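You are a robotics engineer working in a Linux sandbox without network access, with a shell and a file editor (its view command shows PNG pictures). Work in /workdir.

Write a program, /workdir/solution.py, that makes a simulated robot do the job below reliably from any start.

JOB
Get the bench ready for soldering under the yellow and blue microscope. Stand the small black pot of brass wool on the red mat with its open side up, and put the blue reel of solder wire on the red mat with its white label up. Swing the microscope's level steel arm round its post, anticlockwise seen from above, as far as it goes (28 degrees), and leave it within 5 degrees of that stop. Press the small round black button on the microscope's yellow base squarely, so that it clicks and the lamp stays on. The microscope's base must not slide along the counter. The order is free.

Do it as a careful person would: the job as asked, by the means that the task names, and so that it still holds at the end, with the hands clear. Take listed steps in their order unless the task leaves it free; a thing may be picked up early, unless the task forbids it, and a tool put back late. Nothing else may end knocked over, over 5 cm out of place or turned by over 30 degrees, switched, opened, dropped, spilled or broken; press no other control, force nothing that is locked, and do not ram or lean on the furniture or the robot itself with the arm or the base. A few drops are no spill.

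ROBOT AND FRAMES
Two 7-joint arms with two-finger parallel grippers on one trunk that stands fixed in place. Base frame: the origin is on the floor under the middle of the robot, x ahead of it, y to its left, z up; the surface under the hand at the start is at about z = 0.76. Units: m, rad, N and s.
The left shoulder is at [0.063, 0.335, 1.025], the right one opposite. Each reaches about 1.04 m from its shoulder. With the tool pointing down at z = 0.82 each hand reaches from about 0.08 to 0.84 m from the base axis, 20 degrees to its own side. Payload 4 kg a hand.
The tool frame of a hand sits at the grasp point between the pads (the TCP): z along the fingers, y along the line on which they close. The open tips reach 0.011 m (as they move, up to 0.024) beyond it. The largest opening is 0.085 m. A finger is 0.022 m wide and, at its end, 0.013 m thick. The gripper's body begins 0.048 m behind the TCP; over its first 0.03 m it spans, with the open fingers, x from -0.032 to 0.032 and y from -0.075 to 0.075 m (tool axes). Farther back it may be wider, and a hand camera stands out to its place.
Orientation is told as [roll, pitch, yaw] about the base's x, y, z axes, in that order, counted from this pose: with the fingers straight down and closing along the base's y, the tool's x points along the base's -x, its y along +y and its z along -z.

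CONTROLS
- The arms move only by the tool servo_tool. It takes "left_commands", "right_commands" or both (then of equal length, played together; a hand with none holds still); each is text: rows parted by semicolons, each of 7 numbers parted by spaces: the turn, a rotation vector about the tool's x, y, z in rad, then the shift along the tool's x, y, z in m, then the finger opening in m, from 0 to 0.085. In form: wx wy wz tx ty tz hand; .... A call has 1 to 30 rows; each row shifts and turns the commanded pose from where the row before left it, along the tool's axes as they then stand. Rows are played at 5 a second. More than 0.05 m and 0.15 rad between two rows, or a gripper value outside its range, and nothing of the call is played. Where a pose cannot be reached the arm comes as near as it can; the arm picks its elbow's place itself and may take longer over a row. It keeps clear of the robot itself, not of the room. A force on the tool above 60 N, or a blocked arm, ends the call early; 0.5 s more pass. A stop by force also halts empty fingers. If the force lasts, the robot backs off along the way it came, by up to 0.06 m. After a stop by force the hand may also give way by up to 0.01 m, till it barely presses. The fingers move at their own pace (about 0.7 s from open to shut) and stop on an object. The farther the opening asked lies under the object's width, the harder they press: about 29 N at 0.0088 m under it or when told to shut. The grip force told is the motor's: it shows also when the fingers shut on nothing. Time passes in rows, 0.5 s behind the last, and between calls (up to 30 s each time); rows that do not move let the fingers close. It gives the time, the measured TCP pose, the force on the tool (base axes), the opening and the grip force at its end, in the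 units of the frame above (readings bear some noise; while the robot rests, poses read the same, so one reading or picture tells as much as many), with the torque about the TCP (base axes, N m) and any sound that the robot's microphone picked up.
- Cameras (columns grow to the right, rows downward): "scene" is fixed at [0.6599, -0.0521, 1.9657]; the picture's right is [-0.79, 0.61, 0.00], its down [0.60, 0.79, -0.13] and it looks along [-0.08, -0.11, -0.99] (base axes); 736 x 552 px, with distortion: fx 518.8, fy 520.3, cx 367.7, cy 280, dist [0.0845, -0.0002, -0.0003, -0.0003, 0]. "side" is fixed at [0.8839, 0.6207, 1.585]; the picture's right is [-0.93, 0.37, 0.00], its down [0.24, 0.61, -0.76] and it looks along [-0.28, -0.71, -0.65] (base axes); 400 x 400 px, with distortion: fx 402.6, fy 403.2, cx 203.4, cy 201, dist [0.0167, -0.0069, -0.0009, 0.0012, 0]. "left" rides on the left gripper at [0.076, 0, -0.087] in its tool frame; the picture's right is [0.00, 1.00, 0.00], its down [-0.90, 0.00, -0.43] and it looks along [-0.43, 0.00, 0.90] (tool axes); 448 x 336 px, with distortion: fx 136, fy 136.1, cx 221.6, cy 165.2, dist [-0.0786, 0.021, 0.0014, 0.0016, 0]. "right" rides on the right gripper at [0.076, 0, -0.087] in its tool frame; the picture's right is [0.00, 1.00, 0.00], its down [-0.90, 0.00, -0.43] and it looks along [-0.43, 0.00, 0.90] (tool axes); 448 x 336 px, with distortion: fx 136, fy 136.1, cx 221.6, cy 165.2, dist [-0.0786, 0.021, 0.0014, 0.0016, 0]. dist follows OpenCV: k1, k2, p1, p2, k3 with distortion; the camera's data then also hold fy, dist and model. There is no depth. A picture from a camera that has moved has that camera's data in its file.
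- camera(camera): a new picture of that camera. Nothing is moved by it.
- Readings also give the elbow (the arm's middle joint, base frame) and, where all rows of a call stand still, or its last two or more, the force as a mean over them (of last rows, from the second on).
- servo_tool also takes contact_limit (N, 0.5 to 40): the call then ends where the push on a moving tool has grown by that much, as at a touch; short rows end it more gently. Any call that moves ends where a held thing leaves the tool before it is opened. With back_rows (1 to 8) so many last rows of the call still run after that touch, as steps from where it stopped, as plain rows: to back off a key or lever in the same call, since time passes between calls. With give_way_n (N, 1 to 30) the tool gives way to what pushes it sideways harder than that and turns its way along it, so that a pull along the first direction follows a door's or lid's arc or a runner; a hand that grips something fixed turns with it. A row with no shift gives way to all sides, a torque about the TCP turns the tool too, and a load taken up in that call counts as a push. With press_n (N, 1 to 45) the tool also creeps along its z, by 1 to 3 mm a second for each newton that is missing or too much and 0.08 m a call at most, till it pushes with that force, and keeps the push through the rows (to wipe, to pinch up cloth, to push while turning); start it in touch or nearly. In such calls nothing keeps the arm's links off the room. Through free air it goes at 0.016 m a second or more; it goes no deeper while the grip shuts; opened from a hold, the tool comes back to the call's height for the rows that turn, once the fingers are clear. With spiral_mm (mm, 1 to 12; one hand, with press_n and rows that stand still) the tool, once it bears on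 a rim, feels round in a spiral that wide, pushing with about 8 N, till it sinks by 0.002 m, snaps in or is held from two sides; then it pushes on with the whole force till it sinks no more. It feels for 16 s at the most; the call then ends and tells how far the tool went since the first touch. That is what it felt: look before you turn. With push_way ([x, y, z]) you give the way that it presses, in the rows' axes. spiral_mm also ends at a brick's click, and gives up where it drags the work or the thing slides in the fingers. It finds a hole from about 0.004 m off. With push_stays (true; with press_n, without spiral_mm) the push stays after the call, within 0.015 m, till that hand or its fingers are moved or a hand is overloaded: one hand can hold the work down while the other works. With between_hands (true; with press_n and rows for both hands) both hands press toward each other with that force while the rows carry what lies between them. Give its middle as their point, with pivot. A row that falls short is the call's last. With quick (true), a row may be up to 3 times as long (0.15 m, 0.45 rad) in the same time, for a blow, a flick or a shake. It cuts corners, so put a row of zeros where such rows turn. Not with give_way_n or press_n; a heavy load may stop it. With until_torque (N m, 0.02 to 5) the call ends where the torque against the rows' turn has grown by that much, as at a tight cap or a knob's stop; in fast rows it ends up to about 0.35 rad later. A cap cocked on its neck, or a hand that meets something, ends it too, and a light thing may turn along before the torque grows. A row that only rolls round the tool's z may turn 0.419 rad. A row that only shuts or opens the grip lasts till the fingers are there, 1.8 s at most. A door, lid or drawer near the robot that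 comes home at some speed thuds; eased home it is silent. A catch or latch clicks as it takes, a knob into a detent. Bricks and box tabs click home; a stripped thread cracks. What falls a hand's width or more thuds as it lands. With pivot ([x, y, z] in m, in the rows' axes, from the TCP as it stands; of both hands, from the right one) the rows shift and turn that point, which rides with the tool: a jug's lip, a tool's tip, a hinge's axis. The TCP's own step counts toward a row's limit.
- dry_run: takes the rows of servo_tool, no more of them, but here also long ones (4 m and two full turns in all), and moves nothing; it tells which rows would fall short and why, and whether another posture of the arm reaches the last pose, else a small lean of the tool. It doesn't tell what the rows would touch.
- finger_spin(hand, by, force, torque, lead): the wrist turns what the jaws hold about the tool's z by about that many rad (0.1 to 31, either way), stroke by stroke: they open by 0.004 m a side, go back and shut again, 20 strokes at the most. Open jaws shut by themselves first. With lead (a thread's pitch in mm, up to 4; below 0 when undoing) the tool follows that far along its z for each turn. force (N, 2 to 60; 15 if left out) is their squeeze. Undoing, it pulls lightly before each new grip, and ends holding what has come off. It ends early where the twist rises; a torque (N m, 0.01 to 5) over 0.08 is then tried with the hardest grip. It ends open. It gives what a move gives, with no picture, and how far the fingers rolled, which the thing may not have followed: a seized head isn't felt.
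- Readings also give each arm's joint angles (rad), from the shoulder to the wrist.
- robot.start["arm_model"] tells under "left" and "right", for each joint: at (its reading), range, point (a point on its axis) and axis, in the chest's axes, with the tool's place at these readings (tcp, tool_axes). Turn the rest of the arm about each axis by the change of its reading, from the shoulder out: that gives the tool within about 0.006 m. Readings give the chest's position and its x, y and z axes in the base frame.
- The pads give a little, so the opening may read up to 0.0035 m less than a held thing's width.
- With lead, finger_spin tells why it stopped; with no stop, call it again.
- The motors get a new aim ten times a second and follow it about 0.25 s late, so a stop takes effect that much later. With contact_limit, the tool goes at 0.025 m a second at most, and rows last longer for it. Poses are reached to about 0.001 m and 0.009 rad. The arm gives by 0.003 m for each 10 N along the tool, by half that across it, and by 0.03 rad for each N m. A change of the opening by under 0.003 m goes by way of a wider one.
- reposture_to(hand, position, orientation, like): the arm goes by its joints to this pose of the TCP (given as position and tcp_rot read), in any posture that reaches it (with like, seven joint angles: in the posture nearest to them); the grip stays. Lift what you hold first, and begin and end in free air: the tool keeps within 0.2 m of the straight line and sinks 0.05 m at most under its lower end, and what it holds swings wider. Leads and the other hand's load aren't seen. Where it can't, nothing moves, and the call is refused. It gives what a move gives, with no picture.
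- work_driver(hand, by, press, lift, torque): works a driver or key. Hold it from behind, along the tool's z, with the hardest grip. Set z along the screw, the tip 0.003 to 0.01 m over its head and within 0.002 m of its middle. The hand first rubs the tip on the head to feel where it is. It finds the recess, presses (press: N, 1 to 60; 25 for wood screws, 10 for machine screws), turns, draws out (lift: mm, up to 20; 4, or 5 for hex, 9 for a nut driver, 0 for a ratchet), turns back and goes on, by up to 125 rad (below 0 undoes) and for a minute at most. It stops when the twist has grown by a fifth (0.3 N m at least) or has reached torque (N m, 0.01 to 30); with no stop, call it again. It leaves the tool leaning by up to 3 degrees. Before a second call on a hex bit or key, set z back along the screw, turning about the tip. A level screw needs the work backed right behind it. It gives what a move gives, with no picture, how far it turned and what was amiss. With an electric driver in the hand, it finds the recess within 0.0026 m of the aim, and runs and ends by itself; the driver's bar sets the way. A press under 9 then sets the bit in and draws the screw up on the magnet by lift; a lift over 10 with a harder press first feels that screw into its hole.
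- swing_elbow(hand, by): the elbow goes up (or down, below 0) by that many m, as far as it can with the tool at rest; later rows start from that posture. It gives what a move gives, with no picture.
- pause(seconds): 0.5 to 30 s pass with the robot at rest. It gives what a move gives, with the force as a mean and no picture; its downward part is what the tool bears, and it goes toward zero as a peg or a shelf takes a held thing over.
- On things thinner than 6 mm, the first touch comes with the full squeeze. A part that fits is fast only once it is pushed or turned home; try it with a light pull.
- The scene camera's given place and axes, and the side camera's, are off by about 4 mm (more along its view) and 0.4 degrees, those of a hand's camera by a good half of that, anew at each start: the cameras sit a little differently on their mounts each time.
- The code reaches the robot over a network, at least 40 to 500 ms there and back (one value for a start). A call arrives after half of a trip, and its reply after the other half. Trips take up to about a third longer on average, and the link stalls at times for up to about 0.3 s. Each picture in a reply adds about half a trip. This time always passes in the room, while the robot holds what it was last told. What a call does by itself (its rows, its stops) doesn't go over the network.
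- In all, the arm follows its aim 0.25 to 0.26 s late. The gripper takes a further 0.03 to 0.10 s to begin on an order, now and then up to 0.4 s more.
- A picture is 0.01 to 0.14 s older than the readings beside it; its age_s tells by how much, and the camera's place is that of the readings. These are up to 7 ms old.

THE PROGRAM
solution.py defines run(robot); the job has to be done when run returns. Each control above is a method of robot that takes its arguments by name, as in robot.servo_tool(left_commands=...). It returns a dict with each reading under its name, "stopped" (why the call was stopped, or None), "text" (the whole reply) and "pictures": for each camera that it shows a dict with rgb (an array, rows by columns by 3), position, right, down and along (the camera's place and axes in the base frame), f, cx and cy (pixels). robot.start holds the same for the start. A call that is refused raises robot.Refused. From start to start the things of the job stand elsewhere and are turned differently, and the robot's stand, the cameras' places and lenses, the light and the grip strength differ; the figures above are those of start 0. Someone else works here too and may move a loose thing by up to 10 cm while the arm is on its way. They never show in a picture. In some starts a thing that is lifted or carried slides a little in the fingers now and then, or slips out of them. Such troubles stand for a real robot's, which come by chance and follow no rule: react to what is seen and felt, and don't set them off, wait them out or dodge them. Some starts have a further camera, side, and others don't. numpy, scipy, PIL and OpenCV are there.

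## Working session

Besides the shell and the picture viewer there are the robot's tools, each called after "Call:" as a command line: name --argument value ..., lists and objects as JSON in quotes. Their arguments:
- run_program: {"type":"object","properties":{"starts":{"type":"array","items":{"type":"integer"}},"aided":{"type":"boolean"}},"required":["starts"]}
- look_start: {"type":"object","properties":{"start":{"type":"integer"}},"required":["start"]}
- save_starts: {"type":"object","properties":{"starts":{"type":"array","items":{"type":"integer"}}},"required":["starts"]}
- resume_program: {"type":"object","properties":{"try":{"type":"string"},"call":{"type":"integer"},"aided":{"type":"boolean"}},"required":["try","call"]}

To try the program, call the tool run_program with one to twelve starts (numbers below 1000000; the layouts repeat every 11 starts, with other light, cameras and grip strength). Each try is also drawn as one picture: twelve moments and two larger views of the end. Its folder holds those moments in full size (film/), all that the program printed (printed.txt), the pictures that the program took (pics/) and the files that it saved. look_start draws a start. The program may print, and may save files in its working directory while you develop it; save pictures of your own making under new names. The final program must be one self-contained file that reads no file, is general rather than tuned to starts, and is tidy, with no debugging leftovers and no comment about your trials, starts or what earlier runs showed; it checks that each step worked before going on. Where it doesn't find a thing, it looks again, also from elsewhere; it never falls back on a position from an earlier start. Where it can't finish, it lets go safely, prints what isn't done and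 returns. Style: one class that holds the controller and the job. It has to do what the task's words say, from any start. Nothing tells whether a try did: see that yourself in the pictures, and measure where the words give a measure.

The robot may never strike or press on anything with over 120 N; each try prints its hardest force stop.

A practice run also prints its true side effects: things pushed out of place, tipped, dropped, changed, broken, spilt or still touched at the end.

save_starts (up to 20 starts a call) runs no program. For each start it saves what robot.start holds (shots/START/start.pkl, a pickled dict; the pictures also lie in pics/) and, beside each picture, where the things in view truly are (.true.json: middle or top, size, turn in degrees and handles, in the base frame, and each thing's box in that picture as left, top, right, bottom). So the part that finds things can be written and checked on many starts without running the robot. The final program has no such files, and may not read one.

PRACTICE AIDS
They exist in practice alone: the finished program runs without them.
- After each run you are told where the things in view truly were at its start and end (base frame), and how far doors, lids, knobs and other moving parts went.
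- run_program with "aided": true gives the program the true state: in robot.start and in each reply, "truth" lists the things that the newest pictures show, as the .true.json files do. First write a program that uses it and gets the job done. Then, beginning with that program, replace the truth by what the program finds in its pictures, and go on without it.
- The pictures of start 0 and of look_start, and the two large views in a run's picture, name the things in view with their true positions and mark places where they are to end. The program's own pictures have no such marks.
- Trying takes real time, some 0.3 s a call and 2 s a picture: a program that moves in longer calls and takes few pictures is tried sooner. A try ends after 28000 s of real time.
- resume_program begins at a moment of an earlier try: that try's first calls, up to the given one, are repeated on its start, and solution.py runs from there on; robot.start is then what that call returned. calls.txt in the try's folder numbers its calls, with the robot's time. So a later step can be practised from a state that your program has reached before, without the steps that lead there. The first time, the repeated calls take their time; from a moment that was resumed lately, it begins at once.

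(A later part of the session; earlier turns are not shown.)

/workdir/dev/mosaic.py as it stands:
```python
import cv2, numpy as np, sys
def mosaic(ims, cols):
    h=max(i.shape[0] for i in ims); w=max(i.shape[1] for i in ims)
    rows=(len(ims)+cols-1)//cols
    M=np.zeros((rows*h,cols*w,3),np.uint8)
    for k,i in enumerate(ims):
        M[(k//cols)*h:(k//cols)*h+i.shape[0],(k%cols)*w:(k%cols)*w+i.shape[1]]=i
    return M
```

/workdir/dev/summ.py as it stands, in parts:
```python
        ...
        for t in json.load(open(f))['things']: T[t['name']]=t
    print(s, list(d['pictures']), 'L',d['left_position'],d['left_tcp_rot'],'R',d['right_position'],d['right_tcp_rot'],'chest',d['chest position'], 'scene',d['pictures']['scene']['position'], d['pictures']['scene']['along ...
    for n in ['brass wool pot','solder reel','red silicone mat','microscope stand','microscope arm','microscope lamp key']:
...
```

View /workdir/view/a.png

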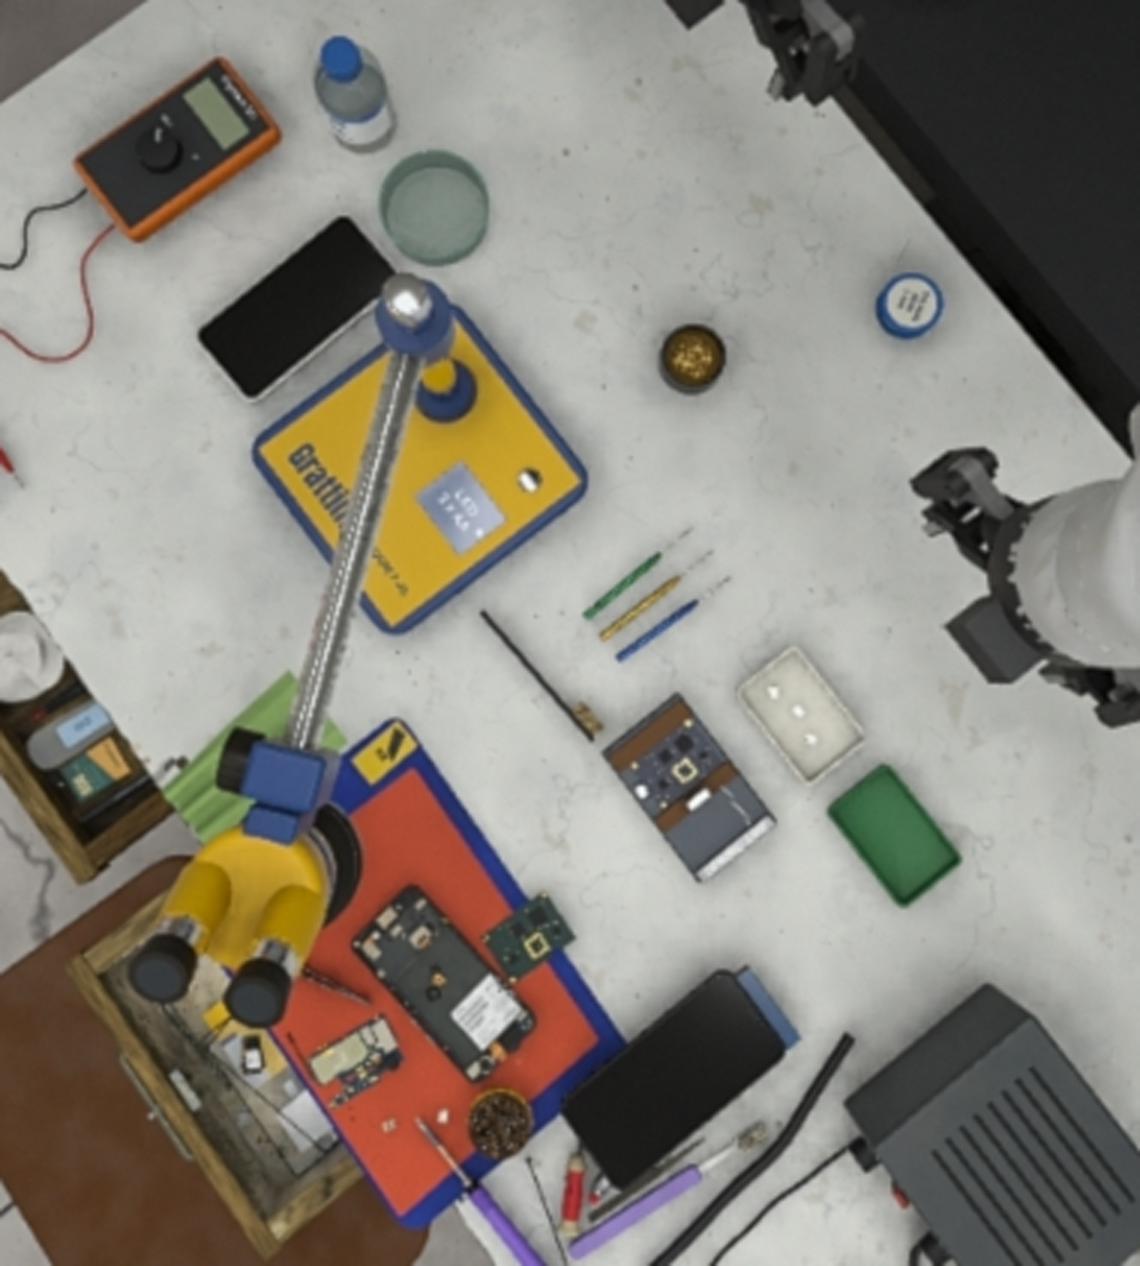

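View /workdir/view/b.png

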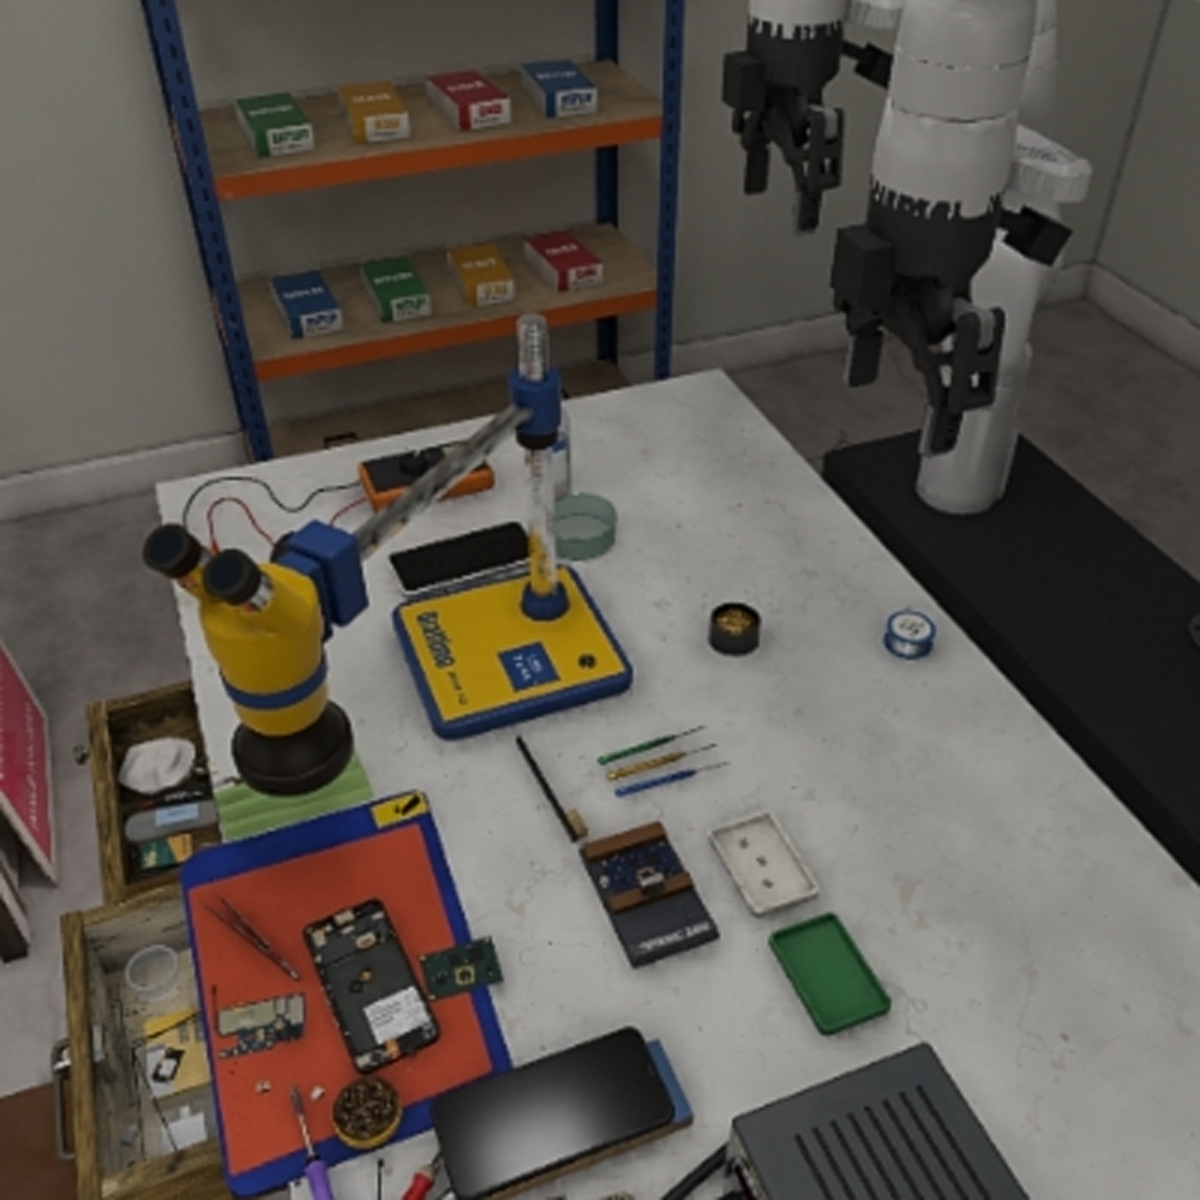

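View /workdir/view/c.png

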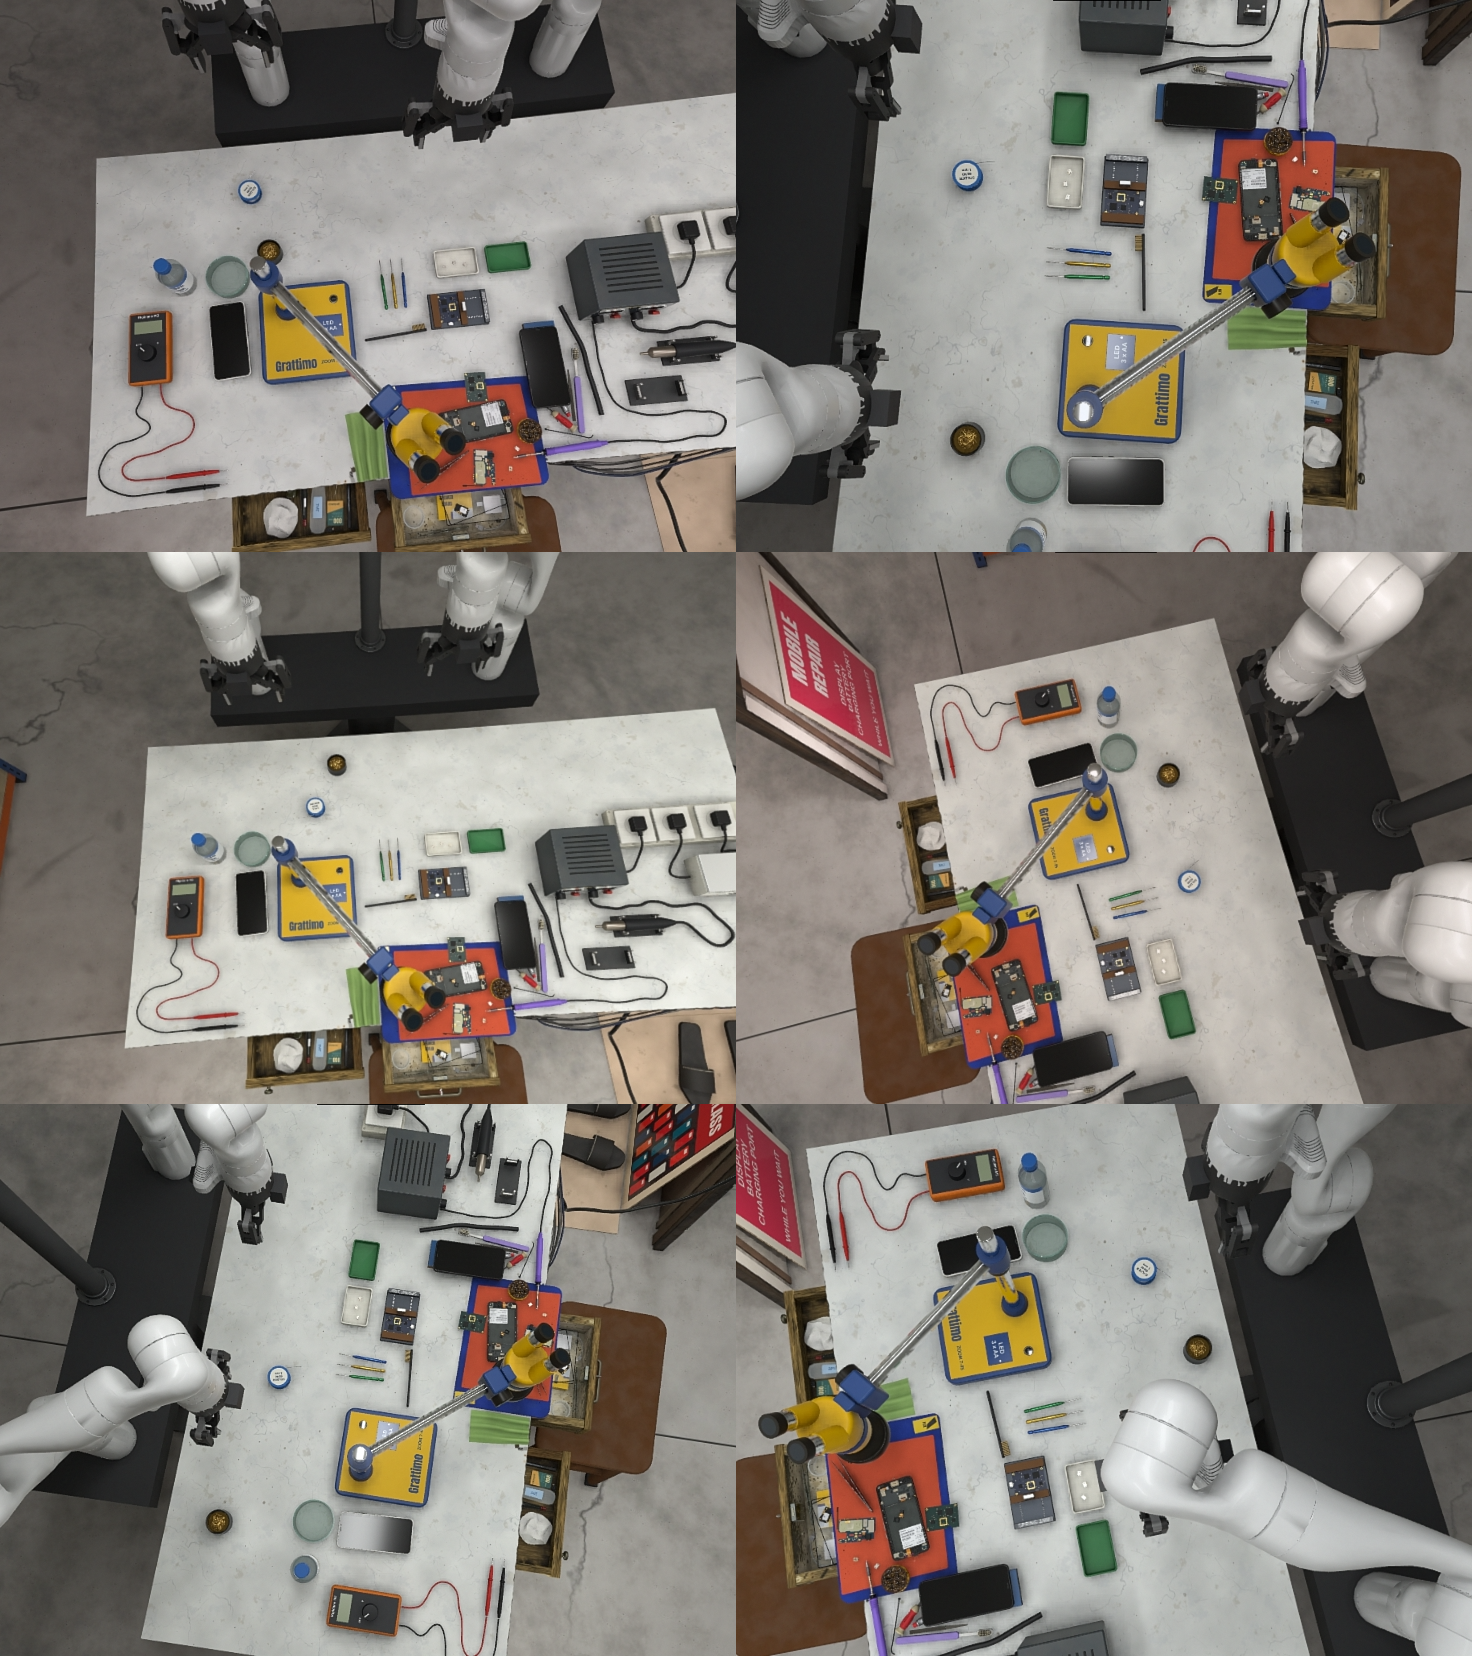

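```bash
cd /workdir; cat > dev/common.py <<'E'
import pickle, json, glob, numpy as np, cv2, os
from mosaic import mosaic
def load(s):
    d=pickle.load(open(f'/workdir/shots/{s}/start.pkl','rb'))
    T={}
    for f in glob.glob(f'/workdir/shots/{s}/pics/*.true.json'):
        for t in json.load(open(f))['things']: T[t['name']]=t
    return d,T
def loadpic(path):
    p=json.load(open(path.replace('.png','.json')))
    for k in ('position','right','down','along','dist'): p[k]=np.array(p[k],float)
    p['rgb']=cv2.imread(path)[:,:,::-1].copy()
    return p
def project(p,P):
    P=np.asarray(P,float); d=P-p['position']
    z=d@p['along']; x=(d@p['right'])/z; y=(d@p['down'])/z
    k1,k2,p1,p2,k3=p['dist']; r2=x*x+y*y
    k=1+k1*r2+k2*r2*r2+k3*r2**3
    xd=x*k+2*p1*x*y+p2*(r2+2*x*x); yd=y*k+p1*(r2+2*y*y)+2*p2*x*y
    return np.stack([p['cx']+p['f']*xd,p['cy']+p['fy']*yd],-1)
def ray(p,uv):
    K=np.array([[p['f'],0,p['cx']],[0,p['fy'],p['cy']],[0,0,1]])
    n=cv2.undistortPointsIter(np.array(uv,float).reshape(-1,1,2),K,p['dist'],None,None,(3,50,1e-9)).reshape(-1,2)
    d=n[:,:1]*p['right']+n[:,1:]*p['down']+p['along']
    return (d/np.linalg.norm(d,axis=1,keepdims=True)).squeeze()
def ortho(p,x0,x1,y0,y1,z,res):
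    # rows: x descending (far at top), cols: y descending (left at left)
    xs=np.arange(x1,x0,-res); ys=np.arange(y1,y0,-res)
    X,Y=np.meshgrid(xs,ys,indexing='ij')
    uv=project(p,np.stack([X,Y,np.full_like(X,z)],-1)).astype(np.float32)
    return cv2.remap(p['rgb'],uv[...,0],uv[...,1],cv2.INTER_CUBIC)
def grid(im,x1,y1,res,step=0.05,ox=0,oy=0):
    im=im.copy()
    for i in range(-40,40):
        v=i*step
        r=int(round((x1-ox-v)/res)); c=int(round((y1-oy-v)/res))
        if 0<=r<im.shape[0]:
            im[r,::3]=(0,255,255); cv2.putText(im,f'{v:.2f}',(2,r-2),0,0.4,(0,255,255),1)
        if 0<=c<im.shape[1]:
            im[::3,c]=(0,255,255); cv2.putText(im,f'{v:.2f}',(c+2,10),0,0.4,(0,255,255),1)
    return im
def save(name,rgb): cv2.imwrite('/workdir/view/'+name,np.ascontiguousarray(rgb[:,:,::-1]))
E
cd dev; python3 -c "
from common import *
ims=[]
for s in range(20):
    d,T=load(s); px,py,_=T['microscope arm']['pivot']
    for c in ('scene',):
        ims.append(ortho(d['pictures'][c],px-0.15,px+0.45,py-0.15,py+0.55,0.765,0.0005))
med=np.median(np.array(ims),0).astype(np.uint8)
save('a.png',grid(med,0.45,0.55,0.0005))
for s in range(20):
    d,T=load(s); print(s,d['pictures']['side']['position']-np.array(T['microscope arm']['pivot']))
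save('b.png',mosaic([load(s)[0]['pictures']['side']['rgb'] for s in range(12)],4))
"
```

```text
0 [0.2839 0.8907 0.825 ]
1 [0.6664 1.111  1.5229]
2 [0.3441 0.5782 1.0465]
3 [0.358  0.7244 0.9892]
4 [0.2591 0.9747 1.2593]
5 [ 0.5939 -0.1488  0.9402]
6 [ 0.5402 -0.2076  0.931 ]
7 [0.0156 1.0373 0.8222]
8 [0.2672 0.6291 1.0522]
9 [0.3816 0.7815 0.8451]
10 [0.2067 0.7957 0.9592]
11 [0.388  0.8326 0.8287]
12 [0.7483 0.8213 1.1158]
13 [0.64   0.5054 0.858 ]
14 [0.5952 0.2676 0.9939]
15 [0.3988 0.7488 0.9021]
16 [0.5683 0.6928 0.7774]
17 [0.6697 0.5981 0.781 ]
18 [0.586  1.3508 1.4109]
19 [0.2711 0.6371 1.0451]
```

View /workdir/view/a.png

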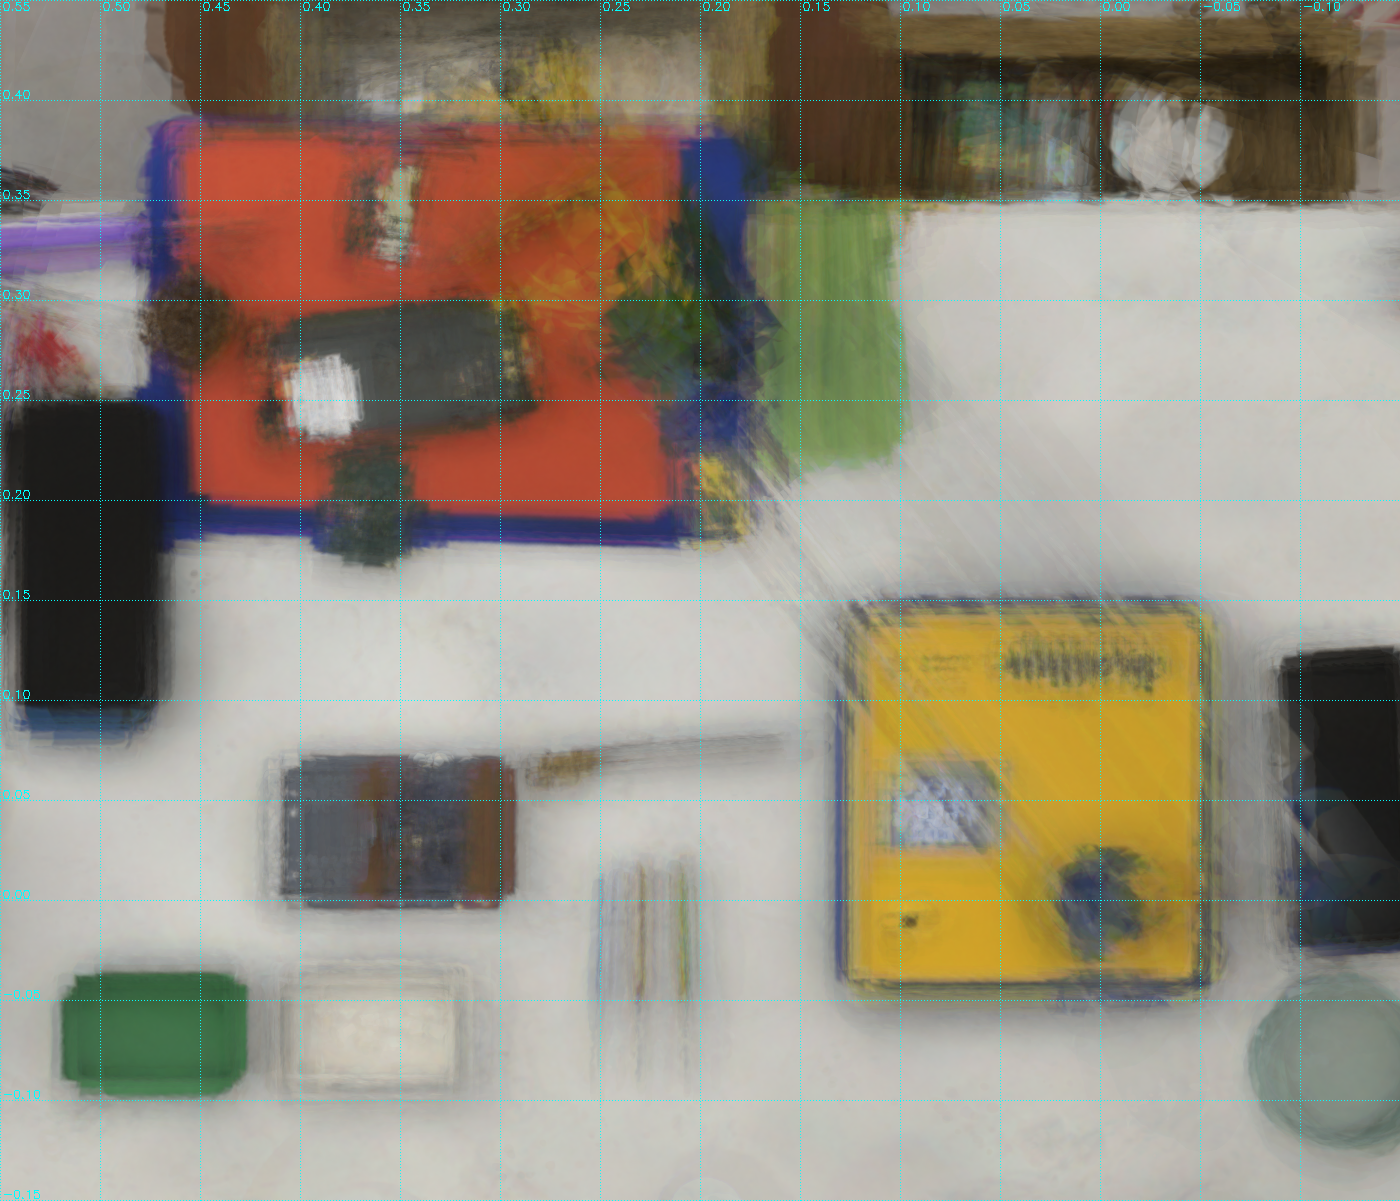

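View /workdir/view/b.png

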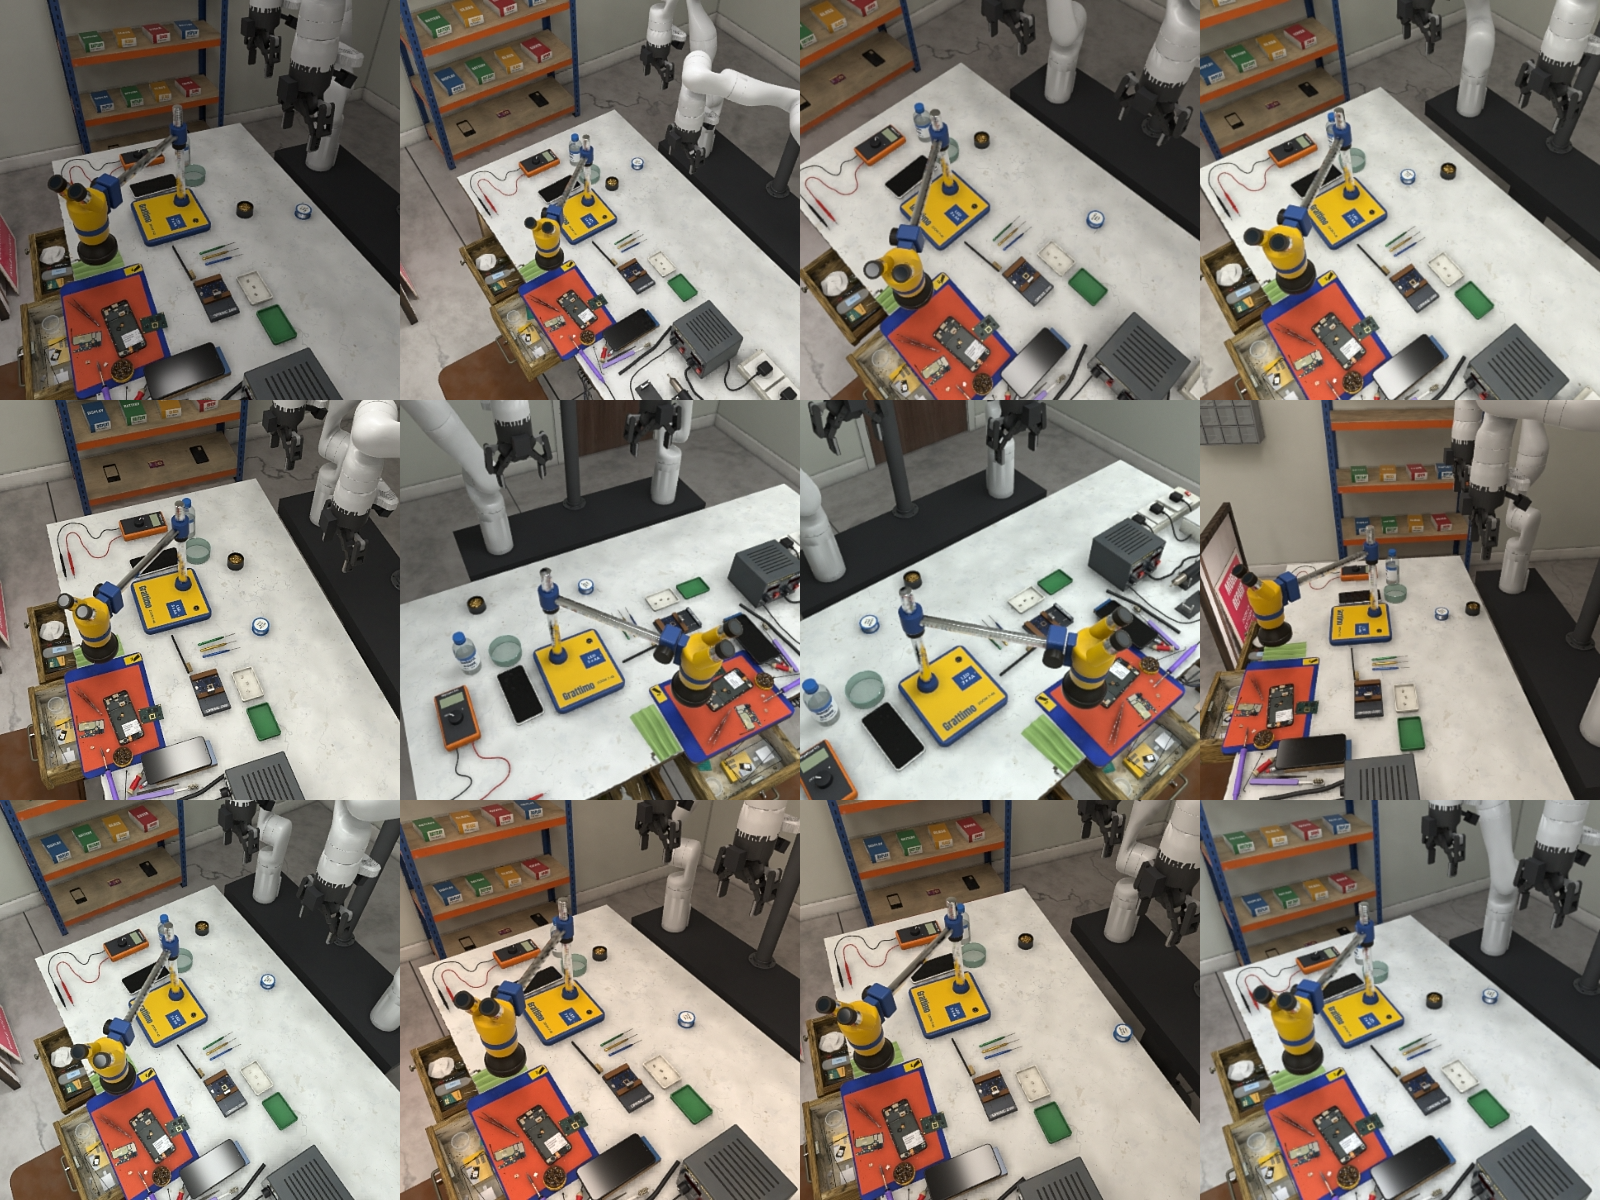

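```bash
cd /workdir/dev; python3 -c "
from common import *
ims=[]
for s,c in [(0,'side'),(2,'side'),(7,'side'),(9,'side'),(0,'scene'),(6,'scene')]:
    d,T=load(s); px,py,_=T['microscope arm']['pivot']
    ims.append(grid(ortho(d['pictures'][c],px+0.15,px+0.42,py+0.15,py+0.5,0.765,0.0005),0.42,0.5,0.0005))
save('a.png',mosaic(ims,2))
# elevation views: plane through the arm
ims=[]
a=np.radians(38.2); u=np.array([np.cos(a),np.sin(a),0])
for s in (5,6,7,0):
    d,T=load(s); P=np.array(T['microscope arm']['pivot']); p=d['pictures']['side']
    res=0.0007
    zs=np.arange(0.45,0,-res); rs=np.arange(0.5,-0.05,-res)
    Z,R=np.meshgrid(zs,rs,indexing='ij')
    uv=project(p,P+R[...,None]*u+Z[...,None]*np.array([0,0,1])).astype(np.float32)
    ims.append(grid(cv2.remap(p['rgb'],uv[...,0],uv[...,1],cv2.INTER_CUBIC),0.45,0.5,res))
save('b.png',mosaic(ims,2))
"
```

```text
(no output)
```

View /workdir/view/a.png

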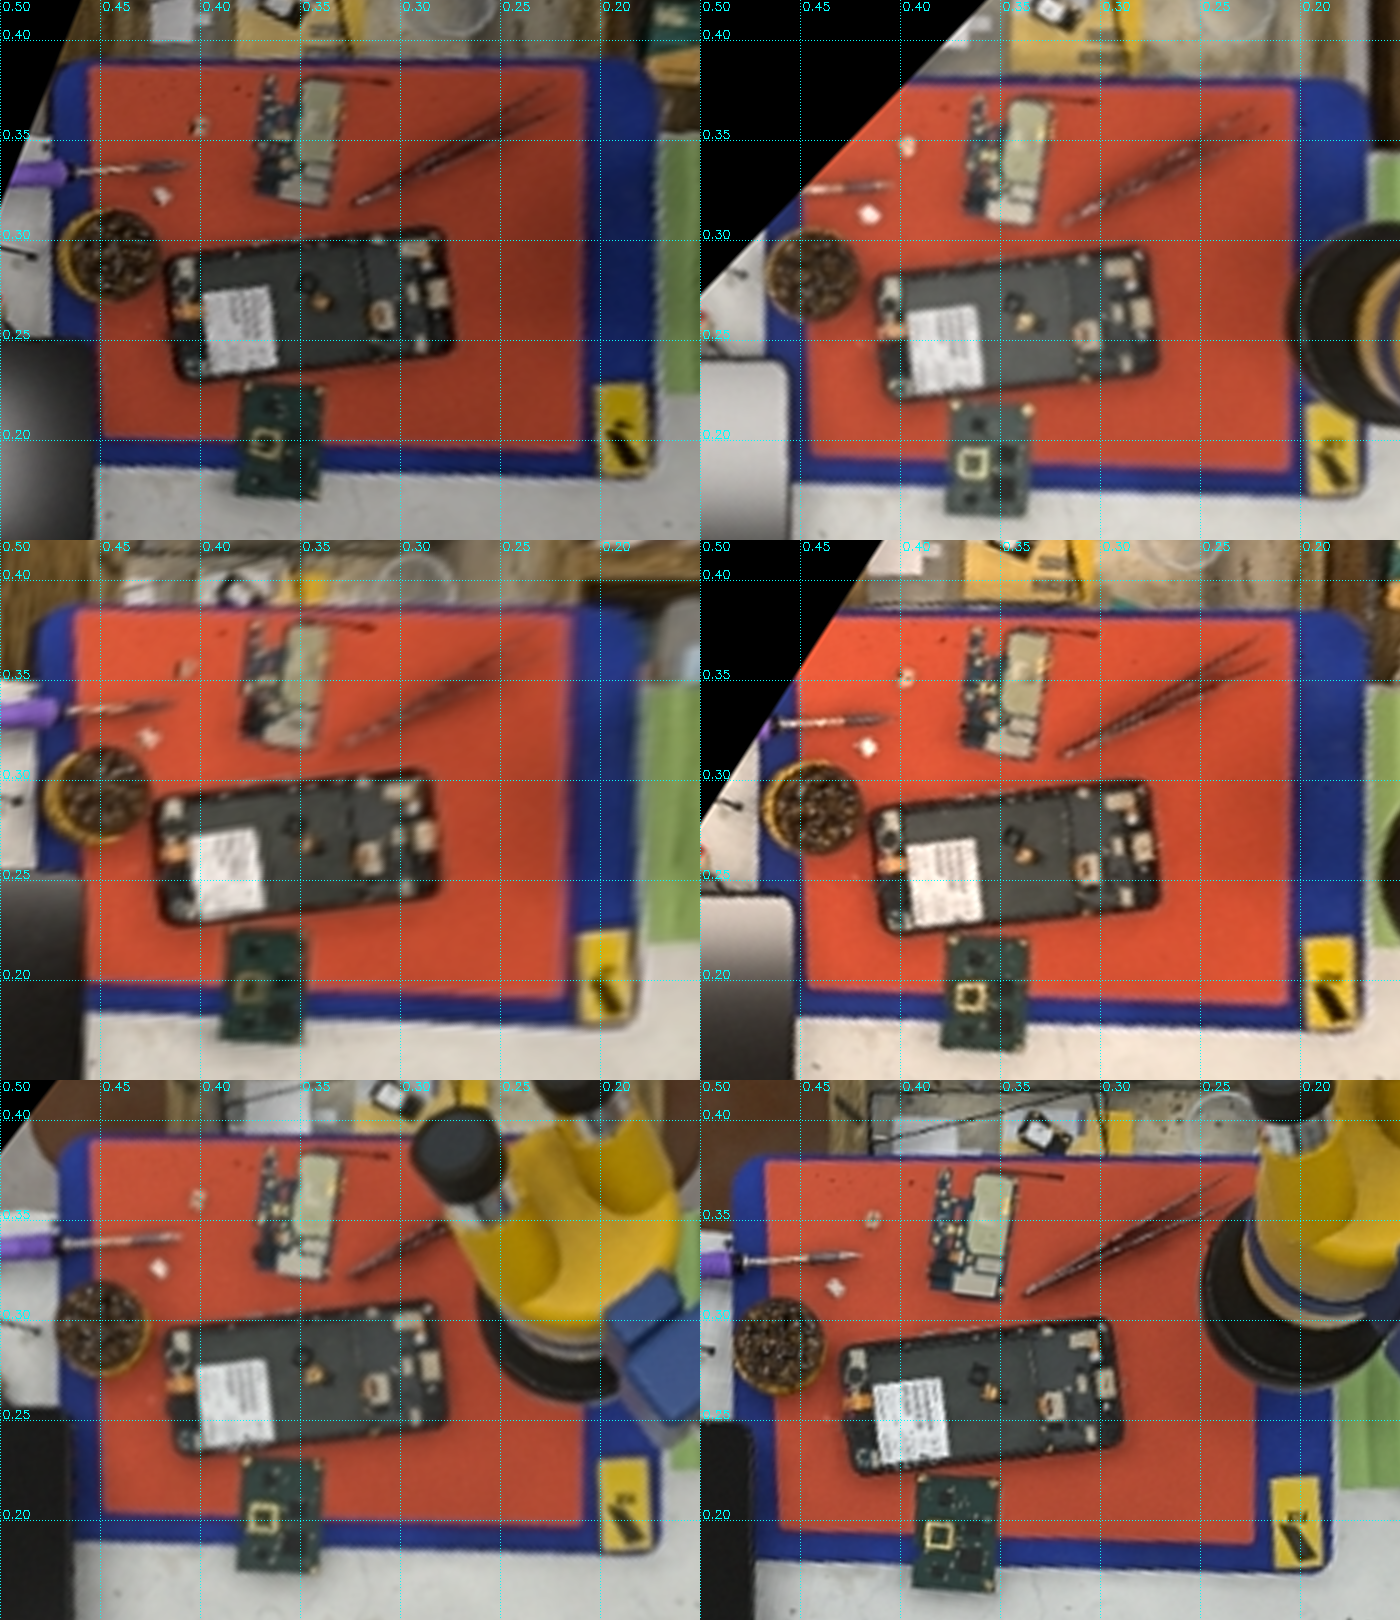

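View /workdir/view/b.png

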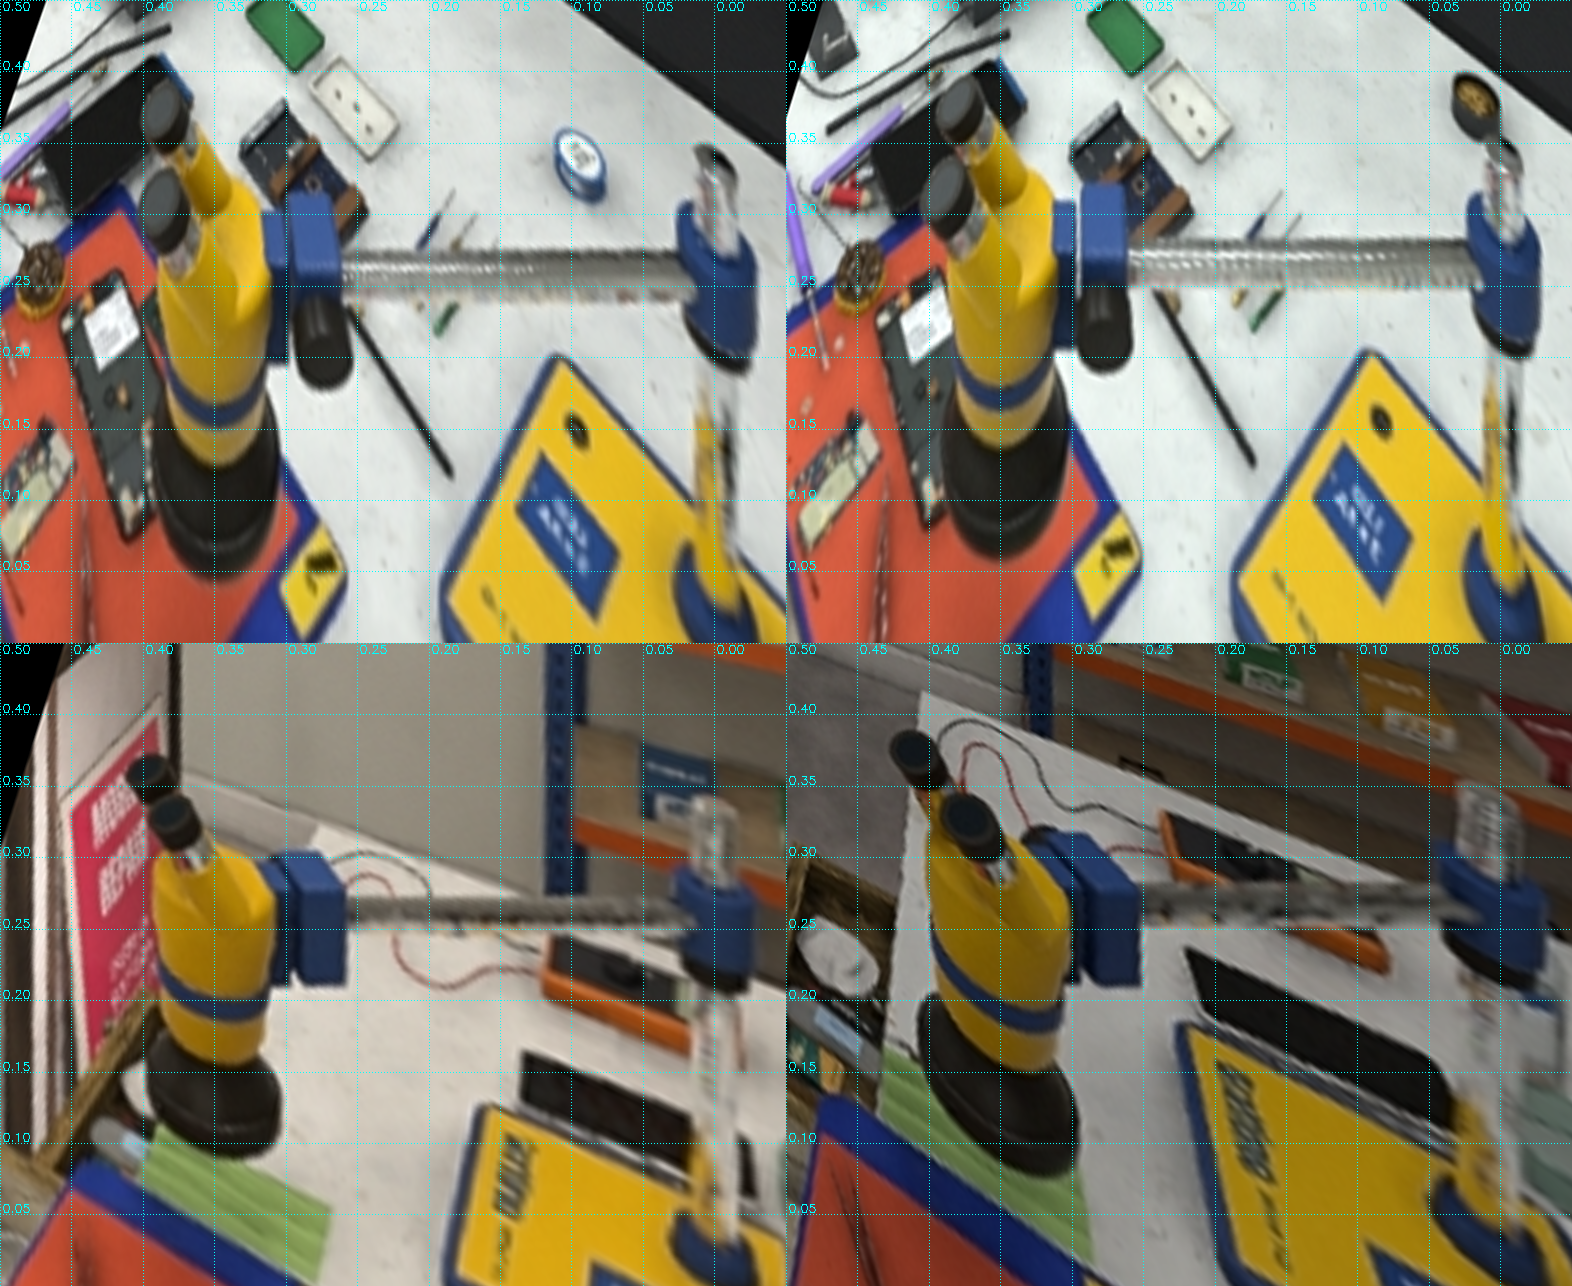

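```bash
cd /workdir; cat > dev/lib.py <<'E'
import numpy as np, pickle
from scipy.spatial.transform import Rotation as Rot
R0=np.diag([-1.,1,-1])
def rpy2R(r): return Rot.from_euler('xyz',r).as_matrix()@R0
def R2rpy(R): return Rot.from_matrix(R@R0).as_euler('xyz')
def toolR(az,el,up):
    az=np.radians(az); el=np.radians(el)
    z=np.array([np.cos(el)*np.cos(az),np.cos(el)*np.sin(az),-np.sin(el)])
    y=np.array([-np.sin(az),np.cos(az),0])*(-1 if up else 1)
    return np.stack([np.cross(y,z),y,z],1)
class B:
    def __init__(s,robot):
        s.r=robot; s.last=robot.start; s.open={'left':0.085,'right':0.085}
    def pose(s,h): return np.array(s.last[h+'_position']),rpy2R(s.last[h+'_tcp_rot'])
    def show(s,h,tag=''):
        L=s.last
        print(tag,'t',L['t'],h,L[h+'_position'],L[h+'_tcp_rot'],'F',L[h+'_wrist_force'],'T',L[h+'_ft_torque'],'w',L[h+'_gripper_width'],L[h+'_finger_force'],'q',L[h+'_joint angles'],'stop',L['stopped'],list(L.get('pictures',{})))
    def go(s,h,p,R=None,w=None,step=0.04,turn=0.12,**kw):
        p0,Ra=s.pose(h); p=np.array(p,float)
        if R is None: R=Ra
        if w is not None: s.open[h]=w
        rv=Rot.from_matrix(Ra.T@R).as_rotvec()
        n=int(max(1,np.ceil(np.linalg.norm(p-p0)/step),np.ceil(np.linalg.norm(rv)/turn)))
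        rows=[]
        for i in range(n):
            Ri=Ra@Rot.from_rotvec(rv*i/n).as_matrix()
            rows.append(' '.join(f'{v:.5f}' for v in [*(rv/n),*(Ri.T@(p-p0)/n),s.open[h]]))
        for i in range(0,n,30):
            s.last=s.r.servo_tool(**{h+'_commands':'; '.join(rows[i:i+30])},**kw)
            if s.last['stopped']: break
        s.show(h,'go'); return s.last
    def rep(s,h,p,R,like=None):
        kw={} if like is None else {'like':[float(v) for v in like]}
        s.last=s.r.reposture_to(hand=h,position=[float(v) for v in p],orientation=[float(v) for v in R2rpy(R)],**kw); s.show(h,'rep'); return s.last
    def pic(s,c):
        return s.r.camera(camera=c)
E
cat > dev/e1.py <<'E'
def run(robot):
    b=B(robot); out=[]
    def snap():
        r=b.pic('scene'); out.append((b.pose('left'),r['pictures']['scene'])); return r
    r=b.go('left',[0.45,0.1,1.3]); print(r['text']); print(list(r))
    z=np.array([0.8,-0.6,0]); 
    y=np.array([0,0,1.]); R=np.stack([np.cross(y,z),y,z],1)
    p=np.array([0.74,-0.11,1.45])
    print(b.rep('left',p,R)['text'])
    print(snap()['text'])
    b.go('left',p,R,0.05); snap()
    R2=R@Rot.from_rotvec([0,0,np.pi/2]).as_matrix()
    b.rep('left',p,R2); snap()
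    b.go('left',p,R2,0.085); snap()
    R3=R@Rot.from_rotvec([0,0,-np.pi/2]).as_matrix()
    b.rep('left',p,R3); snap()
    b.go('left',p,R3,0.0); snap()
    r=robot.dry_run(left_commands='0 0 0 0 0 0.1 0; 0 0 0 0 0 0.3 0'); print(r['text'],list(r))
    pickle.dump(out,open('hand.pkl','wb'))
E
cat dev/lib.py dev/e1.py > solution.py
```

```text
(no output)
```

Call:
run_program --starts '[0]' --aided true

```text
start 0: the program crashed; ended at 1 s after 2 calls; force stops 0; side effects: none; picture: runs/002_start0/film.png
truly, at the start (base frame, m): brass wool pot middle [0.432, -0.174, 0.774], turned 128.0 degrees; red silicone mat middle [0.887, 0.064, 0.764], turned 90.0 degrees; solder reel middle [0.261, -0.11, 0.771], turned 28.0 degrees; microscope arm middle [0.724, -0.173, 1.021], turned to 0.0 degrees (shut 0.0, open 28.0); microscope lamp key middle [0.59, -0.175, 0.783], slid to -0.0 (shut 0.0, open 0.002); microscope stand middle [0.65, -0.235, 0.93], turned 90.0 degrees; stock bottle cap middle [0.52, -0.485, 0.894], turned 90.0 degrees; brass wool middle [0.432, -0.174, 0.779], slid to -0.0 (shut 0.0, open 0.011); white parts tray middle [0.535, 0.09, 0.766], turned 90.0 degrees; blue precision screwdriver middle [0.565, -0.025, 0.763], turned 178.0 degrees; holder's sprung jaw middle [0.635, 0.089, 0.776], slid to 0.0027 (shut 0.0, open 0.036); gold precision screwdriver middle [0.565, -0.047, 0.763], turned -180.0 degrees; navy donor board middle [0.635, 0.061, 0.769], turned 90.0 degrees; green scrap tray middle [0.535, 0.2, 0.766], turned 90.0 degrees; alcohol stock bottle middle [0.52, -0.485, 0.829], turned 90.0 degrees; board holder middle [0.635, 0.08, 0.769], turned 90.0 degrees
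truly, at the end (base frame, m): brass wool pot middle [0.432, -0.174, 0.774], turned 128.0 degrees; red silicone mat middle [0.887, 0.064, 0.764], turned 90.0 degrees; solder reel middle [0.261, -0.11, 0.771], turned 28.0 degrees; microscope arm middle [0.724, -0.173, 1.021], turned to 0.0 degrees (shut 0.0, open 28.0); microscope lamp key middle [0.59, -0.175, 0.783], slid to -0.0 (shut 0.0, open 0.002); microscope stand middle [0.65, -0.235, 0.93], turned 90.0 degrees; stock bottle cap middle [0.52, -0.485, 0.894], turned 90.0 degrees; brass wool middle [0.432, -0.174, 0.779], slid to -0.0 (shut 0.0, open 0.011); alcohol stock bottle middle [0.52, -0.485, 0.829], turned 90.0 degrees; glass wash dish middle [0.519, -0.39, 0.775], turned 90.0 degrees
truly, parts that move: microscope arm turns from 0 (shut) to 28 (open) degrees: 0 at the start, 0 to 0 on the way, 0 at the end; microscope lamp key slides from 0 (shut) to 2 (open) mm: -0 at the start, -0 to -0 on the way, -0 at the end; brass wool slides from 0 (shut) to 11 (open) mm: -0 at the start, -0 to -0 on the way, -0 at the end; holder's sprung jaw slides from 0 (shut) to 36 (open) mm: 2.7 at the start, 2.7 to 2.7 on the way, 2.7 at the end
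go t 1.3 left [0.4527, 0.0784, 1.2392] [-0.004, -0.005, 0.002] F [-0.1, 0.2, 0.3] T [-0.01, -0.01, 0.01] w 0.0852 0.0 q [0.525, 0.463, -0.101, 0.625, 0.051, 2.049, 2.546] stop None []
t: 1.3
left_position: [0.4527, 0.0784, 1.2392]
left_tcp_rot: [-0.004, -0.005, 0.002]
left_wrist_force: [-0.1, 0.2, 0.3]
left_ft_torque: [-0.01, -0.01, 0.01]
left_gripper_width: 0.0852
left_finger_force: 0.0
left_joint angles: [0.525, 0.463, -0.101, 0.625, 0.051, 2.049, 2.546]
left_elbow: [0.224, 0.241, 1.4033]
left hand out of reach, approached as far as the arm can: row 3 (row 3: joint 6 at its end (1 is at the shoulder); short by 0.032 m and 0.0 rad)
right_position: [0.3746, -0.2665, 1.171]
right_tcp_rot: [0.0, 0.0, 0.002]
right_wrist_force: [0.9, 1.8, 1.4]
right_ft_torque: [0.03, 0.02, -0.01]
right_gripper_width: 0.0853
right_finger_force: 0.2
right_joint angles: [-0.997, 0.251, -1.527, 1.412, 0.255, 1.714, 2.649]
right_elbow: [0.1049, -0.4183, 1.432]
left joints allow a turn about the tool's z of: [0.524, -5.76]
chest position: [0.0, 0.0, 1.0249]
chest axes: [[1.0, 0.0, 0.0], [0.0, 1.0, 0.0], [0.0, 0.0, 1.0]]
['stopped', 'text', 't', 'left_position', 'left_tcp_rot', 'left_wrist_force', 'left_ft_torque', 'left_gripper_width', 'left_finger_force', 'left_joint angles', 'left_elbow', 'left hand out of reach, approached as far as the arm can', 'right_position', 'right_tcp_rot', 'right_wrist_force', 'right_ft_torque', 'right_gripper_width', 'right_finger_force', 'right_joint angles', 'right_elbow', "left joints allow a turn about the tool's z of", 'chest position', 'chest axes', 'truth', 'pictures']
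Traceback (most recent call last):
  File "solution.py", line 45, in run
    print(b.rep('left',p,R)['text'])
          ~~~~~^^^^^^^^^^^^
  File "solution.py", line 34, in rep
    s.last=s.r.reposture_to(hand=h,position=[float(v) for v in p],orientation=[float(v) for v in R2rpy(R)],**kw); s.show(h,'rep'); return s.last
           ~~~~~~~~~~~~~~~~^^^^^^^^^^^^^^^^^^^^^^^^^^^^^^^^^^^^^^^^^^^^^^^^^^^^^^^^^^^^^^^^^^^^^^^^^^^^^^^^^^^^^
Refused: it found no way there; nothing moved
```

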